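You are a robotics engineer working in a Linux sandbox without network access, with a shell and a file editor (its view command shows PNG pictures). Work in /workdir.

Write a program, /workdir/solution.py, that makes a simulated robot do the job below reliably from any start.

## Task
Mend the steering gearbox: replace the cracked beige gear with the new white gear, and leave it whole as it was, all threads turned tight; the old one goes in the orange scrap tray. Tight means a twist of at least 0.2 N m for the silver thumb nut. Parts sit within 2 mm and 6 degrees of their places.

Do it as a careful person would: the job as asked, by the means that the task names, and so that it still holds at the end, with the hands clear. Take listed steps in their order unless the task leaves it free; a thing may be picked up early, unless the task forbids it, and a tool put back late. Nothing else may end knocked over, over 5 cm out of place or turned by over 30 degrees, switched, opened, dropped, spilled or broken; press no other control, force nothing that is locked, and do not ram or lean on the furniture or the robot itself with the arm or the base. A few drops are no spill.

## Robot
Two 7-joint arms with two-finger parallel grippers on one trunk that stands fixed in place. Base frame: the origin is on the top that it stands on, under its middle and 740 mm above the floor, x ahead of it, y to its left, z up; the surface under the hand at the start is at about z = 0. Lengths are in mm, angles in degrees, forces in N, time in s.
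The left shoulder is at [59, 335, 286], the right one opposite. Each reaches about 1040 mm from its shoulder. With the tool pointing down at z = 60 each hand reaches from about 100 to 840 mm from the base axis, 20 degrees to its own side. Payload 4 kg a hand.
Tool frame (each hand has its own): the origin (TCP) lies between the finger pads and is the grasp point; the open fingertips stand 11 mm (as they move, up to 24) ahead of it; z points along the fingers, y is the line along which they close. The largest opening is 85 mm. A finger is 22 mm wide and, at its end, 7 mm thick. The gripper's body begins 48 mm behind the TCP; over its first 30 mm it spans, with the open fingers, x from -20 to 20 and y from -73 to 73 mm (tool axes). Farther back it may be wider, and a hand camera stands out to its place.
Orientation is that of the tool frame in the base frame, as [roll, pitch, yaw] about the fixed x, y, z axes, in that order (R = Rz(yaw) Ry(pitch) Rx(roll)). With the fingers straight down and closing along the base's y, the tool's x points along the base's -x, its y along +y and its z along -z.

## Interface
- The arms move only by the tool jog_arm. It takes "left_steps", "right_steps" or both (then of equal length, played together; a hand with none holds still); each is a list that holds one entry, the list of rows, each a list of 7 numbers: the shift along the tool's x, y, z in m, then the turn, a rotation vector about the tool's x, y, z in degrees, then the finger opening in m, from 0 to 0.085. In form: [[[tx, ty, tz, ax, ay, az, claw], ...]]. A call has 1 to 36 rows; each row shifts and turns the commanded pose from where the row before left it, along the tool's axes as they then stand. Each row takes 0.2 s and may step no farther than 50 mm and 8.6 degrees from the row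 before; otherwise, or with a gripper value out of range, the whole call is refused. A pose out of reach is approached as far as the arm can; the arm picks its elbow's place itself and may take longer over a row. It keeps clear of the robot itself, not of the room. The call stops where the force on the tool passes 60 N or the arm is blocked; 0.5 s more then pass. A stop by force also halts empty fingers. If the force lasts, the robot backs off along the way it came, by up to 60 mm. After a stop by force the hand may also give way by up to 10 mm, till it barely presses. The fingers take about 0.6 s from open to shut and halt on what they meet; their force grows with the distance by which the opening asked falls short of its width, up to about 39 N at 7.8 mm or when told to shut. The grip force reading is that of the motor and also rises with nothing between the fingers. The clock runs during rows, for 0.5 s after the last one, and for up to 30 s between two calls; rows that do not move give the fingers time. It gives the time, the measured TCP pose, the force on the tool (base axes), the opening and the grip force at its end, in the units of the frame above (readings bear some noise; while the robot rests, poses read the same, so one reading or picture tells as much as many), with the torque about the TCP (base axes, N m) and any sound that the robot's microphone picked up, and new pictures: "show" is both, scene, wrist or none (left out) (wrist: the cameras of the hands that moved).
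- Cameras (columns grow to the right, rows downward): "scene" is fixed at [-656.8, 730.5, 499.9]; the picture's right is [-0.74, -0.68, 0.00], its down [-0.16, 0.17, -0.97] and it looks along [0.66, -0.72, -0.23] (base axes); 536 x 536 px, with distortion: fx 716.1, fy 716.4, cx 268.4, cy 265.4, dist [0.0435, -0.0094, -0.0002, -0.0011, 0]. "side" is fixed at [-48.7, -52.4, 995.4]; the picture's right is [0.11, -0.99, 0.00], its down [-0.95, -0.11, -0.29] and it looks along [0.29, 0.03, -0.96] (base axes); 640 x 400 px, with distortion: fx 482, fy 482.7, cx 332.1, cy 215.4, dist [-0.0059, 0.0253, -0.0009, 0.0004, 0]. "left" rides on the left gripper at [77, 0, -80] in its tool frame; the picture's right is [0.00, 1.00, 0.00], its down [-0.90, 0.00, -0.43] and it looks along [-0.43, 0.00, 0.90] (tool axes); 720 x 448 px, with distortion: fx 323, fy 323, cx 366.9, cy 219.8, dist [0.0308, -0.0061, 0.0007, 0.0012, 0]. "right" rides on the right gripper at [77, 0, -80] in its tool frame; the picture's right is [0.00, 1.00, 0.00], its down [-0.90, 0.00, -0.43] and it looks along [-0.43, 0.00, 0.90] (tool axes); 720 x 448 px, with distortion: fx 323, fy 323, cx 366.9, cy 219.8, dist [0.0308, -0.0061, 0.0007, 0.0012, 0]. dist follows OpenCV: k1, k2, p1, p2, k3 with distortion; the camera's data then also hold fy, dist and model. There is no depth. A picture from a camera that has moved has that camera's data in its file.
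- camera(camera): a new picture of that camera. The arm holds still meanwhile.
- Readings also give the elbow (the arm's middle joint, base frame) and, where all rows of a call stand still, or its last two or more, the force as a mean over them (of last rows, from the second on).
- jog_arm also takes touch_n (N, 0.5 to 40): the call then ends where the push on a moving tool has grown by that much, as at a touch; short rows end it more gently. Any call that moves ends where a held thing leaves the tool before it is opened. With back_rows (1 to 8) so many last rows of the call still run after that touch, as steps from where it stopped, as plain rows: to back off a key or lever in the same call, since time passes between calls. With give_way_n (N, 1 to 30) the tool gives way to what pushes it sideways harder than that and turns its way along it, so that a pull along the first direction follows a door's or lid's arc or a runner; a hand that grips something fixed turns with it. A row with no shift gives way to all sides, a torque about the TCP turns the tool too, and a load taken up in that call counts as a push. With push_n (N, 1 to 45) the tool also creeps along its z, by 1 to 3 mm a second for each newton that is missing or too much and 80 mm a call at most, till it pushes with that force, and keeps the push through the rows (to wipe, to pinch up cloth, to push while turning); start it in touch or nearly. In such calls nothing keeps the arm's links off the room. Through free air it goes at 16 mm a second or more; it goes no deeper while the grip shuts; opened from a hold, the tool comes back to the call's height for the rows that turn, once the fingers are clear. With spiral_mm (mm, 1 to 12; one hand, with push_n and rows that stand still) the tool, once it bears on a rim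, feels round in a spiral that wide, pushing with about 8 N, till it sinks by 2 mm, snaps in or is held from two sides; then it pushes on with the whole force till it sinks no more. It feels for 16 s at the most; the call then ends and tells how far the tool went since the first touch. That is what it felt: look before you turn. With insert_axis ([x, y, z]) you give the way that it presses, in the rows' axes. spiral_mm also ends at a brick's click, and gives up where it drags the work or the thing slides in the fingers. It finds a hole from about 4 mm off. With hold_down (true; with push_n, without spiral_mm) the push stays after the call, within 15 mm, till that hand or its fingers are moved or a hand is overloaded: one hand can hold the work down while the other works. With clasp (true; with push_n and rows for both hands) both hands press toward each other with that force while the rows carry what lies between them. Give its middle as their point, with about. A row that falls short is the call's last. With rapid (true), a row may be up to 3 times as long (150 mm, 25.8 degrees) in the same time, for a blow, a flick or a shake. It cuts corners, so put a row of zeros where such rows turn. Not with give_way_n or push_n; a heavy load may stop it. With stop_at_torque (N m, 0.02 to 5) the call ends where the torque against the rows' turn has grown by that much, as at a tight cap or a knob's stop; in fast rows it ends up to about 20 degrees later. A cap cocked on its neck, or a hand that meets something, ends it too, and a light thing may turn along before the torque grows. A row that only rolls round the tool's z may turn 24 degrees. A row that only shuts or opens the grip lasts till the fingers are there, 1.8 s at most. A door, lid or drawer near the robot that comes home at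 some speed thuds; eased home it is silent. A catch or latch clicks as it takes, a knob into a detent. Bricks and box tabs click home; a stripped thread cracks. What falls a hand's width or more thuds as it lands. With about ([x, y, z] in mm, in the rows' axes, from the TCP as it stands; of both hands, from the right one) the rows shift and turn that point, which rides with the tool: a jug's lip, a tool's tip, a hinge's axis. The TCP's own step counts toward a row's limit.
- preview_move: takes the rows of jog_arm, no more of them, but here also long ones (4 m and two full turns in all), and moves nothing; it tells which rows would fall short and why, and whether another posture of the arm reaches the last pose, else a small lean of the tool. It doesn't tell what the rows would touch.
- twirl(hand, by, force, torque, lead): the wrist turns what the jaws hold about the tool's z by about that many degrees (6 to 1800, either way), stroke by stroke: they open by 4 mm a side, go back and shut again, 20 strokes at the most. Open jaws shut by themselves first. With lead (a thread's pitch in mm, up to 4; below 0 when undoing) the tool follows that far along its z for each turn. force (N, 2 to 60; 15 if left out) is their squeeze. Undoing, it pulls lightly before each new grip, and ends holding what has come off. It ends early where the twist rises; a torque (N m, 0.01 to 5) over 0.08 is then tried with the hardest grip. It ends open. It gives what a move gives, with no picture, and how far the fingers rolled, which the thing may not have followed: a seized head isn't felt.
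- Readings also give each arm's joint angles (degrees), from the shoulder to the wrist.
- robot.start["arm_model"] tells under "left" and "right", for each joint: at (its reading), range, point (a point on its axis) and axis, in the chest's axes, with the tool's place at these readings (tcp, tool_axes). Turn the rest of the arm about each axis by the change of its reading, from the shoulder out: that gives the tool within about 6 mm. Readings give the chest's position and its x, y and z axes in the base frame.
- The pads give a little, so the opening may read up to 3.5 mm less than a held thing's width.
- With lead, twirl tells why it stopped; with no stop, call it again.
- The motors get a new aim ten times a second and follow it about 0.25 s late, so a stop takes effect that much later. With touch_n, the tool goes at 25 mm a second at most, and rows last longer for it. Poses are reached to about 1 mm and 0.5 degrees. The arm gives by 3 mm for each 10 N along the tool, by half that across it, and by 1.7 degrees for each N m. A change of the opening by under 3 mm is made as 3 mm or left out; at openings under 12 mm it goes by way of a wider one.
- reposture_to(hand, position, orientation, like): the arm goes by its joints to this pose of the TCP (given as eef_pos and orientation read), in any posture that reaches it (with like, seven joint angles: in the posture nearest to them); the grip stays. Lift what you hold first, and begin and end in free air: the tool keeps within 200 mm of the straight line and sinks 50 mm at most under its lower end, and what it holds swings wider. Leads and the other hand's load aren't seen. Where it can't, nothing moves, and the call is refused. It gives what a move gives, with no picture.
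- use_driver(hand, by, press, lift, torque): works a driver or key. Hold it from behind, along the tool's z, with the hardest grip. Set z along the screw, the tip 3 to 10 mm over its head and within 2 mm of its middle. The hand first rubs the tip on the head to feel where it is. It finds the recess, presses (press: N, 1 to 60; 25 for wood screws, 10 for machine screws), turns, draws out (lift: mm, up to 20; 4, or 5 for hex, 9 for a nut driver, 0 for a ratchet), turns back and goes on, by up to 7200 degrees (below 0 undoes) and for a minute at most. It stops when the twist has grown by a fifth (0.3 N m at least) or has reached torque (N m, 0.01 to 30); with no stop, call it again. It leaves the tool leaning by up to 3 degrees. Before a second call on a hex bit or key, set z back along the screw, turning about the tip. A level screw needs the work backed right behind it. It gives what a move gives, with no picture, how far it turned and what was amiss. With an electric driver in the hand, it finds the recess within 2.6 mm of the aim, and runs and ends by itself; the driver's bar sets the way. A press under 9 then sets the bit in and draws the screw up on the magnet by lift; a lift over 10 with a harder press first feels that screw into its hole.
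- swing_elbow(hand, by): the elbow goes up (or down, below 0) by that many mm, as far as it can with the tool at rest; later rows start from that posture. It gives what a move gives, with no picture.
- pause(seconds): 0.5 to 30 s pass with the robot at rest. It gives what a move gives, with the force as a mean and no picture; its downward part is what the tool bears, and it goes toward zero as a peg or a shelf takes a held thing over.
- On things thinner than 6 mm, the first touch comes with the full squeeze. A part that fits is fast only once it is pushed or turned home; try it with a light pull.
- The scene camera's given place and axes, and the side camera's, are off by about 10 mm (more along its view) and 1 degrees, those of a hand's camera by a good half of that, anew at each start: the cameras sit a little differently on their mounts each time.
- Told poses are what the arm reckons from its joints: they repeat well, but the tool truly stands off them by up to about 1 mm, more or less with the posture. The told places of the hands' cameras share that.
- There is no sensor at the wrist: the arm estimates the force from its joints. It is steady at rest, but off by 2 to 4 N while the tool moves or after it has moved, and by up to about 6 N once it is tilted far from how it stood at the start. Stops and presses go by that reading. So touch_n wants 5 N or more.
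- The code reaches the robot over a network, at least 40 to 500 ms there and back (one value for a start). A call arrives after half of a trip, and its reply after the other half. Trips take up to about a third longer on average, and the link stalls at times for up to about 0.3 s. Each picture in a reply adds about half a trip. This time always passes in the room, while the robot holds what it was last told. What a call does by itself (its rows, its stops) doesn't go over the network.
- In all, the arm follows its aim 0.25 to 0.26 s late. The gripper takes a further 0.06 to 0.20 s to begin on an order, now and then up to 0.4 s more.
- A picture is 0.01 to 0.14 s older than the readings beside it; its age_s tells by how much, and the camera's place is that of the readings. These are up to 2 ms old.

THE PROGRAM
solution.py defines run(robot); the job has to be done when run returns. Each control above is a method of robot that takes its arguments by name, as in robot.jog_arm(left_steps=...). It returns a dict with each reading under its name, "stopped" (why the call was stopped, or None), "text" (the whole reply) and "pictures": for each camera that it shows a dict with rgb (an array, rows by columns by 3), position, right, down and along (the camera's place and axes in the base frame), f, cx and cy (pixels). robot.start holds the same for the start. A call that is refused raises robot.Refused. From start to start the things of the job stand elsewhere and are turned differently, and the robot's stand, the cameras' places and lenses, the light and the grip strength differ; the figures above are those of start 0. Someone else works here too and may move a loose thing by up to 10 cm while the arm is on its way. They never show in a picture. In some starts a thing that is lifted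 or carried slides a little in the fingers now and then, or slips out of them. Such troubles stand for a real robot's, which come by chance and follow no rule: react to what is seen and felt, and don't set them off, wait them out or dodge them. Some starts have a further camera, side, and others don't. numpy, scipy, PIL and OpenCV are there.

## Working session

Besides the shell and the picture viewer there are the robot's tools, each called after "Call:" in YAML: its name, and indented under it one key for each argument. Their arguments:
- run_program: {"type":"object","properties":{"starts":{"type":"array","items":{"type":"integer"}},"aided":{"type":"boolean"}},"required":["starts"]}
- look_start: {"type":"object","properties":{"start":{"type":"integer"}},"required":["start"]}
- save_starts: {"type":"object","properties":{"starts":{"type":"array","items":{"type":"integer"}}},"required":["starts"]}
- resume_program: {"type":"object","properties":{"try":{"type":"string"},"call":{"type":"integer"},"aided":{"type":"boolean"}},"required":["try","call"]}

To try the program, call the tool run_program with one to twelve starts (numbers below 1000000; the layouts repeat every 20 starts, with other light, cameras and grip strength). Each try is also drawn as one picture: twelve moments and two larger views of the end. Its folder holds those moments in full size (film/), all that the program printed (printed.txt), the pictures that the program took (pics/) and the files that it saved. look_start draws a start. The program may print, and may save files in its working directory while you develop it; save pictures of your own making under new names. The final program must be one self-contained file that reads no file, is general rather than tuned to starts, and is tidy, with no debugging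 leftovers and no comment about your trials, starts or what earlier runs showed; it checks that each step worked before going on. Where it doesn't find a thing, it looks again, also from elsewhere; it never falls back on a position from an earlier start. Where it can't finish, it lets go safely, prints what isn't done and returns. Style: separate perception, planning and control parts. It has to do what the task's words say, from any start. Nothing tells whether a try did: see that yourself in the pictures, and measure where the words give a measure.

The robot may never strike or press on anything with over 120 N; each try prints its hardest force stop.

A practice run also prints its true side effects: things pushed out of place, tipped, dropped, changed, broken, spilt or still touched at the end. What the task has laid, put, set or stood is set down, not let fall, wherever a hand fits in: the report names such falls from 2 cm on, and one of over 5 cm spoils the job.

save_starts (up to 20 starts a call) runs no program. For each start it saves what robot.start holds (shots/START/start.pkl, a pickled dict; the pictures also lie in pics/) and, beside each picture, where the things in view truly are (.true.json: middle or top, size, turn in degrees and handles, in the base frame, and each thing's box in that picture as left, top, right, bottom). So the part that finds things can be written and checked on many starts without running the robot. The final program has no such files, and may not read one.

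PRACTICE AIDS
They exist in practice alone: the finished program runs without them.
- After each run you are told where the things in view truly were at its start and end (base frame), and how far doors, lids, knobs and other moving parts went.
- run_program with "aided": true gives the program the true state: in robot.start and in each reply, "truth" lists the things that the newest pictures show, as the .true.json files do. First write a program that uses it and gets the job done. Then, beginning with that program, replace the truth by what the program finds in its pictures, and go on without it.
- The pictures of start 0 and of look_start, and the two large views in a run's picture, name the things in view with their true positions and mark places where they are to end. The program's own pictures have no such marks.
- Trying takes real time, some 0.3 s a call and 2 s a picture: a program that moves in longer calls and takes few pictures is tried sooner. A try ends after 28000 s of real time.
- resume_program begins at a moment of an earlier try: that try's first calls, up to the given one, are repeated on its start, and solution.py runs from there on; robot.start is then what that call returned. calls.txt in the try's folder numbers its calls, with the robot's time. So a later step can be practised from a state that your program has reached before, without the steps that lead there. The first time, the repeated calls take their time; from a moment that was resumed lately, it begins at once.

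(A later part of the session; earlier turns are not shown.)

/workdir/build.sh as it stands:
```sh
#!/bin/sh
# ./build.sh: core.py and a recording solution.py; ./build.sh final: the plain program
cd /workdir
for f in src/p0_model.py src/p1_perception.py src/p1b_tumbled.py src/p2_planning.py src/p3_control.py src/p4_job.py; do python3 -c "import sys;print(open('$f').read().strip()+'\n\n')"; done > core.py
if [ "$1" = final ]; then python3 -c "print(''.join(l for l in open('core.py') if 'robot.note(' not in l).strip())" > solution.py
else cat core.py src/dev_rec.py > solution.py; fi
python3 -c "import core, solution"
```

```bash
cd /workdir; sed -n 1,360p src/p4_job.py
```

```text
# ======================================================================================
# The job
# ======================================================================================

TIGHT = 0.25         # N m
TRIES = 10
MISHAPS = (Trouble, ValueError, cv2.error)  # the last two where a picture allows no fit


class Mechanic:
    """Does the job step by step. One hand works at a time, while the other rests."""

    def __init__(self, robot):
        self.link, self.planner = Link(robot), Planner()
        self.arms = {hand: Arm(self.link, hand) for hand in HANDS}
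        self.cameras = {hand: HandCamera(self.link, self.arms[hand]) for hand in HANDS}
        self.rests = {hand: ready_pose(hand) for hand in HANDS}
        self.gearbox = {}       # as each hand that can work on it reckons its place
        self.overviews = []
        self.hand = None        # the hand at work
        self.held, self.hold = None, None
        self.nuts = [Part(f"{rank} nut", NUT, stud, 100, True)
                     for rank, stud in zip(("first", "second", "third"), STUDS)]
        self.bridge = Part("bridge", BRIDGE, MIDDLE, 92, True)
        self.red = Part("red gear", OUTPUT_GEAR, OUTPUT_SHAFT, 76, True)
        self.blue = Part("blue gear", double_gear("blue"), MIDDLE_SHAFT, 66, True)
        self.old = Part("cracked gear", double_gear("beige"), INPUT_SHAFT, 56, True)
        self.new = Part("new gear", double_gear("white"), INPUT_SHAFT, 56)
        self.tray = Part("tray", TRAY)
        self.things = [*self.nuts, self.bridge, self.red, self.blue, self.old, self.new, self.tray]

    @property
    def arm(self):
        return self.arms[self.hand]

    def steps(self):
        """The whole job, as (words, method, arguments)."""
        yield "take the starting posture", self.take_posture, ()
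        yield "find the gearbox", self.survey, ()
        for thing in (self.new, self.tray):
            yield f"find the {thing.name}", self.find, (thing,)
        yield "lay the new gear within reach", self.lay_ready, (self.new,)
        for part in (*self.nuts, self.bridge, self.red, self.blue):
            yield f"take off the {part.name}", self.remove, (part,)
        yield "put the cracked gear in the tray", self.scrap, ()
        for gear, driver in ((self.new, None), (self.blue, self.new), (self.red, self.blue)):
            yield f"fit the {gear.name}", self.fit_gear, (gear, driver)
        yield "fit the bridge", self.fit_bridge, ()
        for nut in reversed(self.nuts):
            yield f"screw the {nut.name} tight", self.fit_nut, (nut,)
        yield "move the hands clear", self.withdraw, ()

    def persist(self, words, step, arguments):
        """Does a step, starting it anew after trouble; tells whether it is done."""
        for _ in range(TRIES):
            try:
                step(*arguments)
                return True
            except MISHAPS as trouble:
                print(f"Trying to {words}: {trouble}")
                self.recover()
        return False

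    def recover(self):
        """Draws the hand back, empty; what it still holds is set down."""
        for _ in range(3 if self.hand else 0):
            arm = self.arm
            try:
                if self.held and arm.width < 4:
                    self.lose(self.held, self.hold.place_at(arm.pose).foot)
                if not self.held and not arm.opening:
                    arm.grip(max(arm.width + 12, 20))
                if arm.position[2] < 160:
                    arm.draw_back(50)
                if self.held:
                    self.park()
                return
            except MISHAPS as trouble:
                print(f"Backing off: {trouble}")

    def withdraw(self):
        """Moves the hands clear; what no free mat was found for is stood on what is below it."""
        if self.held:
            self.arm.lower(at_height(self.arm.pose, 0))
            self.let_go()
            self.arm.draw_back(HOVER)
        self.rest()

    # ---- moving about ----

    def take_posture(self):
        for hand, arm in self.arms.items():
            arm.reposture(ready_pose(hand))
            self.planner.solids[hand] = arm.solids()

    def balls(self, hand):
        return self.hold.balls if self.held and hand == self.hand else hand_balls(self.arms[hand].opening)

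    def has_way(self, hand, pose, balls):
        return bool(self.planner.route(hand, self.arms[hand].pose, pose, balls))

    def travel(self, hand, pose, opening=None):
        if self.hand != hand:
            self.rest()
        self.hand = hand
        if opening and opening != self.arm.opening:
            self.arm.grip(opening)
        if self.arm.is_wound_up(pose):
            self.arm.reposture(ready_pose(hand))
        legs = self.planner.route(hand, self.arm.pose, pose, self.balls(hand))
        if not legs:
            raise Trouble(f"the {hand} hand has no free way to {pose[:3].round()}")
        for leg in legs:
            if np.abs(np.subtract(leg[-1], leg[0])).max() > 0.5:
                self.arm.follow(leg)

    def rest(self):
        if self.hand:
            self.travel(self.hand, self.rests[self.hand])
            self.planner.solids[self.hand] = self.arm.solids()
            self.hand = None

    def switch_cost(self, hand):
        return 0 if hand == self.hand else 12

    # ---- looking ----

    def look(self):
        return self.cameras[self.hand].look()

    def look_at(self, target, z, turn=0.0):
        """A picture of a point by the hand that gets there best, or None. It looks past what
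        it holds."""
        options = []
        sights = [(self.hand, 24), (self.hand, -24)] if self.held else [(hand, 0) for hand in self.gearbox]
        for hand, askance in sights:
            heading = self.arms[hand].pose[3] if hand == self.hand else bearing(target - SHOULDER[hand])
            found = self.planner.viewpoint(hand, target, z, self.balls(hand), heading + turn,
                                           0.3 if turn else 0.05, askance)
            if found:
                options.append((found[0] + self.switch_cost(hand), hand, found[1]))
        if not options:
            return None
        self.travel(*min(options, key=lambda option: option[0])[1:])
        return self.look()

    def views_round(self, hand, target, z, lean=0.0):
        """Pictures of a point from all round, by one hand."""
        views = []
        for turn, rise, askance in ((-110, 0, 14), (-55, 45, -14), (0, 0, 14), (55, 45, 14), (110, 0, -14)):
            found = self.planner.viewpoint(hand, target, z + rise, self.balls(hand),
                                           bearing(target - SHOULDER[hand]) + turn, 0.3, askance, lean)
            if found:
                self.travel(hand, found[1])
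                views.append(self.look())
        return views

    def look_round(self):
        views = []
        for hand in HANDS:
            for pose in lookouts(hand):
                self.travel(hand, pose, WIDE_OPEN)
                views.append(self.look())
        self.overviews += views
        return views

    def map_unknown(self):
        known = [solid for name, solids in self.planner.solids.items()
                 for solid in solids if name not in ("unknown", *HANDS)]
        self.planner.solids["unknown"] = [Relief(heights_over_mat(self.overviews), known)]

    def survey(self):
        """Finds the gearbox, and calibrates each hand's camera on it."""
        score, rough = max(map(match_gearbox, self.look_round()), key=lambda found: found[0])
        if score < 0.5:
            raise Trouble("no gearbox is in sight")
        rough.foot[2] = 0
        self.planner.solids.update(gearbox=[Assembly(rough, self.things)],
                                   rail=rail_solids(rough.foot[0] + BENCH_DEPTH))
        self.map_unknown()
        self.rests = {hand: rest_pose(hand, rough.foot) for hand in HANDS}
        for hand in HANDS:
            self.travel(hand, self.rests[hand])
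        for hand in sorted(HANDS, key=lambda hand: -np.linalg.norm(rough.foot - SHOULDER[hand])):
            views = self.views_round(hand, rough.point(MIDDLE, NUT_TOP), 215)
            place = calibrate(views, rough) if views else None
            if place:
                self.gearbox[hand] = rough = place
                self.planner.solids["gearbox"] = [Assembly(place, self.things)]
                self.overviews += views
        if not self.gearbox:
            raise Trouble("the pictures do not settle where the gearbox stands")
        for pose in back_lookouts(rough):
            hand = max(self.gearbox, key=lambda h: min(reach_margin(h, pose), 30) - self.switch_cost(h))
            if self.has_way(hand, pose, self.balls(hand)):
                self.travel(hand, pose)
                self.overviews.append(self.look())
        self.map_unknown()

    def put(self, thing, place):
        """Notes where a thing stands outside the gearbox, or that it stands nowhere."""
        thing.place, thing.lost = place, False
        if not place:
            self.planner.solids.pop(thing.name, None)
        elif thing is self.tray:
            self.planner.solids[thing.name] = tray_solids(place)
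        else:
            self.planner.solids[thing.name] = [Shape(thing.kind, place)]

    def lose(self, part, point):
        """Notes that a part must be looked for, from below this point on."""
        self.put(part, Place(point * (1, 1, 0)))
        part.lost, part.seated, self.held = True, False, None

    def sight(self, view, thing, near):
        """Tells whether a picture shows the thing near a point, and notes its place if so."""
        others = [o.place for o in self.things if o is not thing and o.kind is thing.kind and o.place]
        place = view and recognise(view, thing.kind, near, 130, others)
        if place:
            self.put(thing, place)
        return bool(place)

    def sight_standing(self, thing, near):
        """A picture, from one of a few sides, that shows a thing standing near a point; or None."""
        for z, turn in ((190, 0), (260, 100), (190, 160)):
            view = self.look_at(near, z + 2 * thing.kind.radius - 56, turn)
            if self.sight(view, thing, near):
                self.map_unknown()
                return view
        return None

    def locate_near(self, part, point, z):
        """A part's place by pictures from all round a point, as (certainty, place). A nut is
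        easily seen in other things, so their places are ruled out for it."""
        without = ("unknown", *HANDS, *(t.name for t in self.things if t is part or part.kind is not NUT))
        costs = {hand: np.linalg.norm(point - SHOULDER[hand]) + 25 * self.switch_cost(hand)
                 for hand in self.gearbox}
        for hand in sorted(costs, key=costs.get):
            views = self.views_round(hand, point, z, -14)
            if len(views) >= 3:
                return locate(views, part.kind, point, self.gearbox[hand],
                              lambda points: self.planner.distance(points, without))
        return 0.0, None

    def sight_lying(self, part, near):
        """Tells whether a part shows near a point, however it lies, and notes its place if so.
        What is faint or far off is looked at again from round about it."""
        certainty, place = self.locate_near(part, near + (0, 0, 40), 240)
        self.link.robot.note('lying', part.name, near.round(), round(certainty, 2), place and (place.point(MIDDLE, part.kind.height / 2).round(1), place.axes[:, 2].round(2)))
        if certainty > 0.6 and (certainty < 1.2 or np.hypot(*(place.foot - near)[:2]) > 70):
            middle = place.point(MIDDLE, part.kind.height / 2)
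            certainty, place = self.locate_near(part, middle, max(middle[2] + 110, 160 + part.kind.radius))
            self.link.robot.note('closer', round(certainty, 2), place and (place.point(MIDDLE, part.kind.height / 2).round(1), place.axes[:, 2].round(2)))
        if certainty < 1.1:
            return False
        if part.kind.apart(place, part.seat(self.gearbox[self.hand])) < 3.5:
            self.put(part, None)
            part.seated = True
            raise Trouble(f"the {part.name} has fallen onto its seat")
        self.put(part, place)
        return True

    def find(self, thing):
        """Looks for a thing where it was last, or where overviews show its like; then it looks
        round anew, and at last where it may have rolled to. A part that has left its place
        may lie at any angle."""
        def spots():
            yield from [last] if thing.place else likely_spots(self.overviews, thing.kind)[:3]
            if not self.held:
                yield from likely_spots(self.look_round(), thing.kind)[:5]
            if thing.lost:
                yield from last + np.pad(turned((220, 0), np.arange(0, 360, 60)), ((0, 0), (0, 1)))

        last = thing.place and thing.place.foot * (1, 1, 0)
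        sight = self.sight_lying if thing.place and thing is not self.tray else self.sight_standing
        if not any(sight(thing, spot) for spot in spots()):
            raise Trouble(f"the {thing.name} is not to be seen")

    # ---- picking up and setting down ----

    def close_on(self, width, tolerance=1.5):
        self.arm.grip(0)
        if abs(self.arm.width - width) > tolerance:
            raise Trouble(f"the fingers shut to {self.arm.width} mm, not {width}")

    def descend(self, grasp, depth, tolerance=2.5):
        """Brings the open fingers down round a part, feeling their way over that depth."""
        self.arm.settle(grasp.before(depth + 4))
        self.arm.lower(grasp.pose)
        if (grasp.pose[:3] - self.arm.position) @ tool_axes(grasp.pose)[:, 2] > tolerance:
            raise Trouble("the fingers met something on their way down")
        self.arm.settle(grasp.pose)

    def take_hold(self, grasp, kind):
        self.descend(grasp, kind.height + FINGERTIP - kind.grip_height)
        self.close_on(grasp.width)

    def lift(self, part, place, grasp):
        """Lifts the gripped part from its place."""
        start = np.append(self.arm.pose[:4], grasp.pose[4:])
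        self.held, self.hold = part, Hold.of(part.kind, place, start, grasp.opening)
        self.hold.foot[1] = 0
        self.put(part, None)
        self.arm.follow([start, backed_off(start, 40, grasp.slant)], 6)
        part.seated = False
        self.arm.move(grasp.before(hover_over(place.foot)))
        self.confirm_held()

    def confirm_held(self):
        if self.arm.width < self.held.kind.width / 2:
            raise Trouble(f"the {self.held.name} has left the fingers")

    def confirm_true_in_grip(self):
        """Looks whether the held part still hangs where it was gripped."""
        self.confirm_held()
        expected = self.hold.place_at(self.arm.pose)
        score, seen = measure_part(self.look(), self.held.kind, expected, 6)
        self.link.robot.note('in hand', self.held.name, round(score, 2), turned((seen.foot - expected.foot)[:2], -self.arm.pose[3]).round(2), round(seen.yaw - expected.yaw, 2))
        if score > 0.25 and np.hypot(*(seen.foot - expected.foot)[:2]) > 2.1:
            raise Trouble(f"the {self.held.name} has slid in the fingers")

    def within_reach(self, grasps):
        """Those of the grasps that their hand has a way to, with the cost of changing hands."""
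        return [replace(grasp, cost=grasp.cost + self.switch_cost(grasp.hand)) for grasp in grasps
                if grasp and self.has_way(grasp.hand, grasp.before(HOVER), hand_balls(grasp.opening))]

    def choose_grasp(self, part, hands):
        """An upright grasp by one of these hands, or else a leaning one by any; or None."""
        options = []
        for takers, leans, detour in ((hands, [0], 0), (self.gearbox, LEANS, 40)):
            if part.place.tumbled is None and all(cost > detour for cost, _ in options):
                grasps = (self.planner.grasp(hand, part, part.place, leans, self.arms[hand].pose[3])
                          for hand in takers)
                options += [(grasp.cost + detour, grasp) for grasp in self.within_reach(grasps)]
        return min(options, key=lambda option: option[0], default=(0, None))[1]

    def pick_up(self, part, hands):
        """Picks a part up from where it lies, following it if it has been moved."""
        for _ in range(TRIES):
            if part.lost:
                self.find(part)
            planned = self.choose_grasp(part, hands)
            if not planned:
                return self.salvage(part)
            self.travel(planned.hand, planned.before(HOVER), planned.opening)
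            expected = part.place
            if not self.sight(self.look(), part, expected.foot):
                self.find(part)
                if part.kind.apart(part.place, expected) < 4:
                    return self.salvage(part)
                continue
            grasp = planned.refitted(part.kind, part.place)
            self.link.robot.note('pick', part.name, planned.pose.round(1), planned.slant, round(planned.cost), (grasp.pose - planned.pose).round(1))
            if np.abs(grasp.pose - planned.pose).max() < 4:
                part.lost = True
                self.take_hold(grasp, part.kind)
                return self.lift(part, part.place, grasp)
        raise Trouble(f"the {part.name} does not stay where it is seen")

    def salvage(self, part):
```

```bash
cd /workdir; sed -n 360,690p src/p4_job.py; cat src/p3_control.py
```

```text
    def salvage(self, part):
        """Pinches a part that no ordinary grasp gets at, and draws it out: a plate straight up."""
        part.lost = True
        grasps = self.within_reach(self.planner.pinch(hand, part) for hand in self.gearbox)
        if not grasps:
            raise Trouble(f"no hand can get at the {part.name}")
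        grasp = min(grasps, key=lambda grasp: grasp.cost)
        self.link.robot.note('pinch', grasp.hand, grasp.pose.round(1), grasp.width, round(grasp.cost))
        with self.planner.attempt(grasp.pose):
            self.travel(grasp.hand, grasp.before(HOVER), grasp.opening)
            self.descend(grasp, 40, 4)
            self.close_on(grasp.width, 3)
            pose = self.arm.pose
            out = backed_off(pose + 3 * UP, HOVER) if part.kind.is_round else pose + (STUD_TOP + 20) * UP
            if self.arm.move(out, 5, touch_n=18):
                self.arm.lower(pose)
                raise Trouble(f"the {part.name} is caught on something")
        self.held, self.hold = part, replace(Hold.of(part.kind, part.place, pose, grasp.opening), sure=False)
        self.put(part, None)

    def fetch(self, part, hands):
        """Gets a part upright into one of the hands, by way of free mat if need be."""
        if not hands:
            raise Trouble(f"no hand reaches where the {part.name} is to go")
        for _ in range(TRIES):
            if not self.held:
                self.pick_up(part, hands)
            if self.hand in hands and self.hold.is_plain:
                return
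            self.park(hands)
        raise Trouble(f"the {part.name} cannot be gripped upright")

    def lay_ready(self, part):
        """Moves a part to free mat, unless a hand that can fit it gets an upright grip on it."""
        hands = self.seat_hands(part)
        grasp = self.choose_grasp(part, hands)
        if not grasp or grasp.hand not in hands or grasp.pose[4]:
            self.pick_up(part, hands)
            self.park(hands)

    def let_go(self):
        """Opens the fingers; gives the place where the part is left."""
        place = self.hold.place_at(self.arm.pose)
        self.arm.grip(self.hold.opening)
        self.held = None
        return place

    def set_down(self, pose, floor, slant):
        """Lowers the held part until it stands."""
        part, slack = self.held, 9 if self.hold.sure else 50
        self.travel(self.hand, backed_off(pose, HOVER, slant))
        self.arm.move(backed_off(pose, slack + 3, slant), 20)
        if not self.arm.lower(backed_off(pose, -slack, slant)):
            raise Trouble(f"nothing bears the {part.name}")
        if self.arm.position[2] > pose[2] + slack:
            raise Trouble(f"something is in the way of the {part.name}")
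        place = self.let_go()
        self.put(part, Place(np.append(place.foot[:2], floor), place.yaw))
        part.lost = True
        self.arm.draw_back(HOVER, slant)

    def park(self, takers=()):
        """Stands the held part on free mat, as nearly upright as the hand can lean, where one
        of the takers can pick it up."""
        part, hold = self.held, self.hold
        taker = self.hand if self.hand in takers else next(iter(takers), None)
        for way in [hold] if hold.sure else map(hold.righted, (1, 0.7, 0.4, 0)):
            pose = self.planner.parking(self.hand, way, self.arm.pose, taker)
            if pose is not None and self.has_way(self.hand, backed_off(pose, HOVER, way.slant), way.balls):
                self.hold = way
                break
        else:
            raise Trouble(f"there is no room for the {part.name}")
        self.link.robot.note('park', part.name, pose.round(1))
        with self.planner.attempt(pose):
            self.set_down(pose, 0, self.hold.slant)
        if not (hold.sure and self.sight(self.look(), part, part.place.foot)):
            self.find(part)

    # ---- taking the gearbox apart ----

    def remove(self, part):
        if part.seated:
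            self.unscrew(part) if part.kind is NUT else self.lift_off(part)
        if part.lost:
            self.find(part)
        if not self.held and part.place.tumbled is not None:
            self.salvage(part)
        if self.held:
            self.park()

    def seat_grasps(self, part):
        """Grasps of a part on its seat, by the hands that are at ease there."""
        grasps = [self.planner.grasp(hand, part, part.seat(gearbox), [0], self.arms[hand].pose[3],
                                     ["gearbox"], gearbox.yaw) for hand, gearbox in self.gearbox.items()]
        grasps = sorted(filter(None, grasps), key=lambda grasp: grasp.cost)
        if not grasps:
            raise Trouble(f"no hand can get at the seat of the {part.name}")
        return [grasp for grasp in grasps if grasp.cost < max(18, grasps[0].cost + 5)]

    def seat_hands(self, part):
        return [grasp.hand for grasp in self.seat_grasps(part)]

    def lift_off(self, part, preferred=HANDS):
        """Lifts a gear or the bridge off its seat. The bridge is gripped the same way round
        from then on, so that the hand can put it back."""
        grasp = min(self.seat_grasps(part),
                    key=lambda g: g.cost + self.switch_cost(g.hand) + 60 * (g.hand not in preferred))
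        gearbox = self.gearbox[grasp.hand]
        self.travel(grasp.hand, grasp.before(LOW_HOVER), part.kind.opening)
        if part.kind.teeth:
            self.confirm_seated(part)
            if part.first_yaw is None:
                part.first_yaw = part.seat_yaw
            grasp = grasp.refitted(part.kind, part.seat(gearbox))
            self.travel(grasp.hand, grasp.before(LOW_HOVER), part.kind.opening)
        else:
            part.kind = replace(part.kind, grip_turns=(grasp.pose[3] - gearbox.yaw,))
        self.take_hold(grasp, part.kind)
        self.lift(part, part.seat(gearbox), grasp)

    def scrap(self):
        """Takes the cracked gear out and stands it in the tray."""
        old, tray = self.old, self.tray
        anywhere = Place(np.zeros(3))
        hold = Hold.of(old.kind, anywhere, grip_poses(old.kind, anywhere, [0], 0)[0], old.kind.opening)
        ways = {hand: self.planner.into_tray(hand, hold, tray.place, 0) for hand in self.gearbox}
        leans = {hand: way[1][4] for hand, way in ways.items() if way}
        hands = [hand for hand in leans if not leans[hand]] or list(leans)
        if old.seated:
            self.lift_off(old, hands)
        self.fetch(old, hands)
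        self.find(tray)
        way = self.planner.into_tray(self.hand, self.hold, tray.place, self.arm.pose[3])
        if not way:
            raise Trouble("the tray is out of reach")
        self.set_down(way[1], TRAY_FLOOR, -way[1][4])
        view = self.sight_standing(old, old.place.foot)
        if not (view and lies_in_tray(view, old.kind, old.place)):
            old.lost = True
            raise Trouble("the cracked gear is not in the tray")
        self.new.first_yaw = old.first_yaw

    # ---- nuts ----

    def over_nut(self, nut, heading):
        seat = nut.seat(self.gearbox[nut.hand])
        return upright(seat.point(MIDDLE, NUT.grip_height - min(nut.rise, 0)), heading)

    def plan_strokes(self, nut):
        """Chooses the hand for a nut, the same as before if it can be, and gives the two
        headings that it turns between."""
        for room in (6, 1):
            sweeps = {hand: self.planner.sweep(hand, gearbox.point(nut.seat_uv, nut.seat_height), room)
                      for hand, gearbox in self.gearbox.items()}
            merits = {hand: np.ptp(sweep) - 4 * self.switch_cost(hand) + 360 * (hand == nut.hand)
                      for hand, sweep in sweeps.items() if sweep}
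            if merits:
                nut.hand = max(merits, key=merits.get)
                return sweeps[nut.hand]
        raise Trouble(f"no hand can turn the {nut.name}")

    def regrip(self, nut, heading):
        """Lets go of the nut, turns back to the heading and grips it again."""
        arm = self.arm
        arm.play([arm.grip_row(NUT.opening), *arm.roll_rows(arm.pose[3] - heading)])
        arm.settle(self.over_nut(nut, heading), 1.0)
        self.close_on(NUT.width)

    def grip_nut(self, nut, heading):
        grasp = Grasp(nut.hand, self.over_nut(nut, heading), NUT.opening, NUT.width)
        self.travel(nut.hand, grasp.before(LOW_HOVER), NUT.opening)
        self.take_hold(grasp, NUT)

    def turn_nut(self, nut, heading, step=24.0, **options):
        """Turns the gripped nut along its thread to the heading; tells why it stopped early."""
        start = self.arm.pose[3]
        stopped = self.arm.play(self.arm.roll_rows(start - heading, step, THREAD_PITCH), **options)
        nut.rise += (self.arm.pose[3] - start) / 360 * THREAD_PITCH
        return stopped

    def thread_holds(self):
        """Pulls lightly on the gripped nut, and tells whether it stays."""
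        pose = self.arm.pose
        self.arm.move(backed_off(pose, 3.5), 1.2)
        self.link.robot.note('pull', round(self.arm.position[2] - pose[2], 1))
        return self.arm.position[2] - pose[2] < 1.6

    def unscrew(self, nut):
        """Turns a nut off its stud and lifts it."""
        first, last = self.plan_strokes(nut)
        self.grip_nut(nut, first)
        goal = (THREAD_TURNS + 0.15) * THREAD_PITCH
        while goal < (THREAD_TURNS + 4) * THREAD_PITCH:
            self.turn_nut(nut, min(last, first + 5 + max(0, goal - nut.rise) * 360 / THREAD_PITCH))
            if nut.rise >= goal:
                grasp = Grasp(nut.hand, upright(self.arm.position, self.arm.pose[3]), NUT.opening, NUT.width)
                if not self.thread_holds():
                    nut.rise = THREAD_TURNS * THREAD_PITCH
                    return self.lift(nut, Place(self.arm.position - (0, 0, NUT.grip_height)), grasp)
                goal += THREAD_PITCH / 2
            self.regrip(nut, first)
        raise Trouble(f"the {nut.name} does not come off")

    def start_nut(self, nut, heading):
        """Sets a nut on the tip of its stud."""
        nut.rise = THREAD_TURNS * THREAD_PITCH
        self.fetch(nut, [nut.hand])
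        pose = self.hold.poses_for(nut.seat(self.gearbox[nut.hand]).foot, heading)[0]
        self.slide_on(nut, pose, STUD_TOP, 2.5, (0, 0, 0))
        nut.seated, self.held = True, None

    def fit_nut(self, nut):
        """Screws a nut down until it is tight."""
        first, last = self.plan_strokes(nut)
        if nut.seated:
            self.grip_nut(nut, last)
        else:
            self.start_nut(nut, last)
        for _ in range(4):
            nut.rise = min(nut.rise, THREAD_TURNS * THREAD_PITCH)
            self.turn_nut(nut, first, push_n=5)
            caught = self.thread_holds()
            self.regrip(nut, last)
            if caught:
                break
            nut.rise = THREAD_TURNS * THREAD_PITCH
        else:
            raise Trouble(f"the {nut.name} does not catch the thread")
        while nut.rise > -2 * THREAD_PITCH:
            stopped = self.turn_nut(nut, first, stop_at_torque=0.3)
            self.regrip(nut, last)
            if nut.rise < (THREAD_PITCH if stopped else 0):
                self.turn_nut(nut, last - 35, 3)
                self.arm.grip(NUT.opening)
                tight = self.arm.withstands(TIGHT)
                self.link.robot.note('tight', nut.rise, tight)
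                if tight:
                    nut.rise = 0.0
                    self.arm.grip(NUT.opening)
                    self.arm.draw_back(LOW_HOVER)
                    self.confirm_seated(nut)
                    return
                self.regrip(nut, last)
        raise Trouble(f"the {nut.name} does not get tight")

    # ---- building the gearbox up ----

    def slide_on(self, part, pose, pin_top, tolerance, twists):
        """Lowers the held part over its pins to the pose. Where it stops short, it feels
        for the hole, or tries the next twist; a gear in mesh is not twisted, since that
        would turn the whole train."""
        arm = self.arm
        foot = self.hold.place_at(pose).foot
        self.travel(self.hand, backed_off(pose, hover_over(foot)))
        self.confirm_true_in_grip()
        clear = pin_top - foot[2]
        arm.settle(backed_off(pose, clear + 5), 0.3)
        for twist, next_twist in zip(twists, (*twists[1:], 0)):
            arm.lower(backed_off(pose + twist * TWIST, -4))
            high = arm.position[2] - pose[2]
            self.link.robot.note('slide', part.name, twist, round(high, 1))
            if high > max(clear - 8, tolerance):
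                arm.feel_for_hole(3)
                if arm.position[2] - pose[2] < high - 1.5:
                    pose[:2] = arm.position[:2]
                high = arm.position[2] - pose[2]
                self.link.robot.note('spiral', round(high, 1))
            if high < tolerance:
                return
            if part.kind.teeth and high < 7:
                break
            arm.move(backed_off(pose + twist * TWIST, high + 3), 3)
            arm.settle(backed_off(pose + next_twist * TWIST, high + 3), 0.3)
        raise Trouble(f"the {part.name} stops {high:.0f} mm short of its seat")

    def seat_pose(self, part):
        self.fetch(part, self.seat_hands(part))
        pose = self.planner.onto_seat(self.hand, part, self.hold, self.gearbox[self.hand], self.arm.pose[3])
        if pose is None:
            raise Trouble(f"the {part.name} is gripped the wrong way round")
        return pose

    def fit_gear(self, gear, driver):
        """Slides a gear on its shaft, turned so that it meshes with the one that drives it."""
        if not gear.seated:
            drive = wrap(driver.seat_yaw - driver.first_yaw, 360 / PINION_TEETH) if driver else 0.0
            gear.seat_yaw = gear.first_yaw - drive * PINION_TEETH / WHEEL_TEETH
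            third = 120 / WHEEL_TEETH
            self.slide_on(gear, self.seat_pose(gear), SHAFT_TOP, 2.0, (0, third, -third, 0, third, -third))
            gear.seated, gear.seat_yaw = True, self.let_go().yaw - self.gearbox[self.hand].yaw
            self.arm.draw_back(LOW_HOVER)
        self.confirm_seated(gear)

    def fit_bridge(self):
        bridge = self.bridge
        if not bridge.seated:
            self.slide_on(bridge, self.seat_pose(bridge), STUD_TOP, 1.5, (0, 0.6, -0.6, 1.2, -1.2))
            self.let_go()
            bridge.seated = True
            self.arm.draw_back(LOW_HOVER)
        self.confirm_seated(bridge)

    def confirm_seated(self, part):
        """Looks at a part's seat, also from elsewhere, and notes how a gear is turned there.
        A part that is not seen there counts as lost."""
        top = part.seat(self.gearbox[self.hand]).point(MIDDLE, part.kind.height)
        for turn in (0, 90, 180):
            view = self.look_at(top, 200, turn) if turn else self.look()
            gearbox = self.gearbox[self.hand]
            place = view and check_seat(view, part.kind, part.seat(gearbox))
            self.link.robot.note('seated', part.name, place)
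            if place:
                part.seat_yaw = place.yaw - gearbox.yaw
                return
        self.lose(part, top)
        raise Trouble(f"the {part.name} is not to be seen on its seat")


def run(robot):
    mechanic = Mechanic(robot)
    steps = list(mechanic.steps())
    for number, (words, step, arguments) in enumerate(steps):
        if not mechanic.persist(words, step, arguments):
            mechanic.persist(*steps[-1])
            print("Not done: " + "; ".join(words for words, _, _ in steps[number:-1]))
            return
    print("The gearbox is mended.")
# ======================================================================================
# Control
# ======================================================================================

MAX_ROWS = 36


class Link:
    """The robot and its newest readings."""

    def __init__(self, robot):
        self.robot, self.state = robot, robot.start

    def call(self, control, **arguments):
        """Runs a control and tells why it was stopped, if it was."""
        try:
            self.state = getattr(self.robot, control)(**arguments)
        except self.robot.Refused as refusal:
            raise Trouble(f"{control} was refused: {refusal}") from refusal
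        return self.state["stopped"]

    def picture(self, camera):
        return self.robot.camera(camera=camera)["pictures"][camera]


class Arm:
    """Turns poses into the rows of jog_arm, keeping track of the pose that it aims at."""

    def __init__(self, link, hand):
        self.link, self.hand = link, hand
        self.opening = WIDE_OPEN
        self.aim, self.aim_axes = self.position, self.axes
        self.strained = False   # it has fallen short of a pose in its present posture

    def reading(self, name):
        return np.array(self.link.state[f"{self.hand}_{name}"], float)

    @property
    def position(self):
        return self.reading("eef_pos")

    @property
    def axes(self):
        return Rotation.from_euler("xyz", self.reading("orientation"), degrees=True)

    @property
    def width(self):
        return float(self.reading("gripper_width"))

    @property
    def pose(self):
        """The measured pose; the last joint tells which way round the hand has turned."""
        pose = pose_of(self.position, self.axes.as_matrix())
        about = arm_bearing(self.hand, pose) - SIDE[self.hand] * self.reading("joint angles")[6]
        pose[3] = about + wrap(pose[3] - about)
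        return pose

    def solids(self):
        return arm_solids(self.hand, self.reading("joint angles")[0], self.reading("elbow"), self.pose)

    def call(self, control, **arguments):
        """Runs a control, and takes the pose where it leaves the hand as the aim."""
        try:
            return self.link.call(control, **arguments)
        finally:
            self.aim, self.aim_axes = self.position, self.axes

    def row(self, shift=(0, 0, 0), turn=(0, 0, 0)):
        """A row in the tool's axes, with the aim moved on by it."""
        self.aim = self.aim + self.aim_axes.apply(shift)
        self.aim_axes = self.aim_axes * Rotation.from_rotvec(turn, degrees=True)
        return [float(v) for v in (*np.divide(shift, 1000), *turn, self.opening / 1000)]

    def row_to(self, pose):
        back, axes = self.aim_axes.inv(), Rotation.from_matrix(tool_axes(pose))
        return self.row(back.apply(pose[:3] - self.aim), (back * axes).as_rotvec(degrees=True))

    def grip_row(self, opening):
        self.opening = min(opening, WIDE_OPEN)
        return self.row()

    def roll_rows(self, angle, step=24.0, lead=0.0):
        """Rows that turn the hand clockwise, sinking by the lead in each turn."""
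        count = max(1, int(np.ceil(abs(angle) / step)))
        return [self.row((0, 0, lead * angle / 360 / count), (0, 0, angle / count)) for _ in range(count)]

    def play(self, rows, **options):
        """Runs the rows and tells why they were stopped, if they were. The aim is then drawn
        toward the measured pose, so that the next move makes up for what this one lacked."""
        aim, aim_axes = self.aim, self.aim_axes
        for first in range(0, len(rows), MAX_ROWS):
            steps = {f"{self.hand}_steps": [rows[first:first + MAX_ROWS]]}
            stopped = self.call("jog_arm", **steps, **options)
            if stopped:
                break
        shift, turn = aim - self.position, (self.axes.inv() * aim_axes).as_rotvec(degrees=True)
        astray = np.linalg.norm(shift) > 8 or np.linalg.norm(turn) > 4
        if not (stopped or astray or "push_n" in options):
            self.aim = self.position + 0.4 * shift
            self.aim_axes = self.axes * Rotation.from_rotvec(0.4 * turn, degrees=True)
        if stopped and (not options or "left the tool" in stopped):
            raise Trouble(f"the {self.hand} hand {stopped}")
        if astray and not stopped and "push_n" not in options:
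            self.strained = True
            raise OutOfReach(f"the {self.hand} hand falls short")
        return stopped

    def follow(self, path, step=42.0, **options):
        return self.play([self.row_to(pose) for pose in stepped(path, step, 7.5)], **options)

    def move(self, pose, step=42.0, **options):
        return self.follow([self.pose, pose], step, **options)

    def draw_back(self, distance, slant=0.0):
        self.move(backed_off(self.pose, distance, slant), 20)

    def settle(self, pose, tolerance=0.45):
        """Goes to a pose, and corrects until the hand reads within the tolerance of it."""
        for _ in range(5):
            self.move(pose)
            error = self.pose - pose
            if np.hypot(*error[:2]) < tolerance and abs(error[3]) < tolerance:
                return

    def lower(self, pose, force=7.0):
        """Goes slowly toward a pose; tells whether something was touched on the way."""
        return bool(self.move(pose, 4.0, touch_n=force))

    def grip(self, opening):
        self.play([self.grip_row(opening)])

    def is_wound_up(self, goal):
        """Tells whether the arm needs another posture to get to a pose."""
        swing = arm_bearing(self.hand, goal) - arm_bearing(self.hand, self.pose)
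        return self.strained or abs(self.reading("joint angles")[0] - SIDE[self.hand] * swing) > 165

    def reposture(self, pose):
        """Rises as far as it can, and goes by the joints to an upright pose with the elbow up."""
        with suppress(OutOfReach):
            self.move(at_height(self.pose, max(self.pose[2], pose[2])))
        self.strained = False
        orientation = Rotation.from_matrix(tool_axes(pose)).as_euler("xyz", degrees=True)
        self.call("reposture_to", hand=self.hand, position=pose[:3].tolist(),
                  orientation=orientation.tolist(), like=list(map(float, plain_posture(self.hand, pose))))

    def withstands(self, torque):
        """Tries a clockwise twist on what lies between the fingers, and lets go of it."""
        stopped = self.call("twirl", hand=self.hand, by=20, torque=torque, lead=THREAD_PITCH)
        self.opening = self.width
        return "torque asked for" in (stopped or "")

    def feel_for_hole(self, reach):
        self.play([self.row(), self.row()], push_n=8, spiral_mm=reach)


class HandCamera:
    """Takes pictures with a hand's camera, placed in the same frame as that hand's poses."""

    def __init__(self, link, arm):
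        self.link, self.arm = link, arm
        self.mount = Mount()
        self.offsets = []

    def look(self):
        picture = self.link.picture(self.arm.hand)
        expected = self.arm.position + self.arm.axes.apply(CAMERA_IN_TOOL)
        self.offsets.append(picture["position"] - expected)
        return View(picture, self.mount, np.median(self.offsets, axis=0))
```

```bash
cd /workdir; pkill -f plan3.py; sleep 1; cut -c1-110 /tmp/t/plan1.out | head -0; grep -c . /tmp/t/plan1.out; grep -c FAIL /tmp/t/plan1.out; awk '{print $2, ($0 ~ /FAIL/ ? "FAIL" : "ok")}' /tmp/t/plan3.out | sort | uniq -c
```

```text
28
0
      1 plat[150,-115] ok
      2 plat[150,-65] ok
      2 plat[150,135] ok
      3 plat[150,35] ok
      3 plat[150,85] ok
      1 plat[200,-15] ok
      1 plat[200,-165] ok
      3 plat[200,-215] ok
      1 plat[200,-365] FAIL
      2 plat[200,-65] ok
      4 plat[200,235] FAIL
      2 plat[200,285] FAIL
      2 plat[200,335] FAIL
      1 plat[200,35] ok
      2 plat[200,85] ok
      1 plat[250,-15] ok
      1 plat[250,-315] FAIL
      1 plat[250,-365] FAIL
      1 plat[250,235] ok
      1 plat[250,285] FAIL
      2 plat[250,335] FAIL
      3 plat[250,35] ok
      1 plat[250,85] ok
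      2 plat[300,-115] ok
      1 plat[300,-15] ok
      1 plat[300,-315] ok
      1 plat[300,-65] ok
      1 plat[300,135] ok
      1 plat[300,185] ok
      3 plat[300,285] ok
      1 plat[300,335] ok
      2 plat[300,85] ok
```

```bash
cd /workdir; ./build.sh && cp -r src src_v7 && awk 'length>110' core.py | wc -l; tail -40 solution.py
```

```text
4
            mechanic.persist(*steps[-1])
            print("Not done: " + "; ".join(words for words, _, _ in steps[number:-1]))
            return
    print("The gearbox is mended.")




# ---- development only: records every call -------------------------------------------
import pickle as _pickle, time as _time, traceback as _traceback
class Recorder:
    def __init__(s, robot):
        s._r=robot; s.Refused=robot.Refused; s.start=robot.start; s._f=open('log.pkl','wb'); s._n=0; s._truth=[]; s._t=open('trace.txt','w')
        s._save('start',{},robot.start)
    def _save(s,name,kw,rep):
        rep=dict(rep)
        if rep.get('truth'): s._last=rep['truth']; s._truth=list({t['name']:t for t in s._truth+rep['truth']}.values())
        if rep.get('pictures'):
            rep['pictures']={c:{**p,'rgb':cv2.imencode('.png',p['rgb'])[1]} for c,p in rep['pictures'].items()}
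        _pickle.dump((name,kw,rep),s._f); s._f.flush()
        if name=='jog_arm':
            h='left' if 'left_steps' in kw else 'right'; l=rep; o=l[h+'_orientation']
            opt={k:v for k,v in kw.items() if not k.endswith('steps')}
            print(f"#{s._n} {l['t']:.0f} {h[0]} n{len(kw[h+'_steps'][0])} {opt or ''} p{l[h+'_eef_pos']} o{[round(o[0]%360-180,1),o[1],o[2]]} F{l[h+'_ft_force']} Tz{l[h+'_wrist_torque'][2]} w{l[h+'_gripper_width']} q{np.round(l[h+'_joint angles']).astype(int).tolist()} {(l['stopped'] or '')[:110]} {l.get('sound') or ''}".replace(', ',','),file=s._t,flush=True)
        elif name!='pause': print(f"#{s._n} {name} {kw} {rep.get('stopped') or ''}",file=s._t,flush=True)
    def note(s,*a): print('   ',*a,file=s._t,flush=True)
    def __getattr__(s,name):
        def f(**kw):
            rep=getattr(s._r,name)(**kw); s._n+=1; s._save(name,kw,rep); return rep
        return f
_run=run
def run(robot):
    robot=Recorder(robot)
    global print
    import builtins
    def print(*a,**k):
        builtins.print(*a,**k)
        if 'file' not in k: builtins.print('!!!',*a,file=robot._t,flush=True)
    try: _run(robot)
    except Exception: print(_traceback.format_exc()[-900:])
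```

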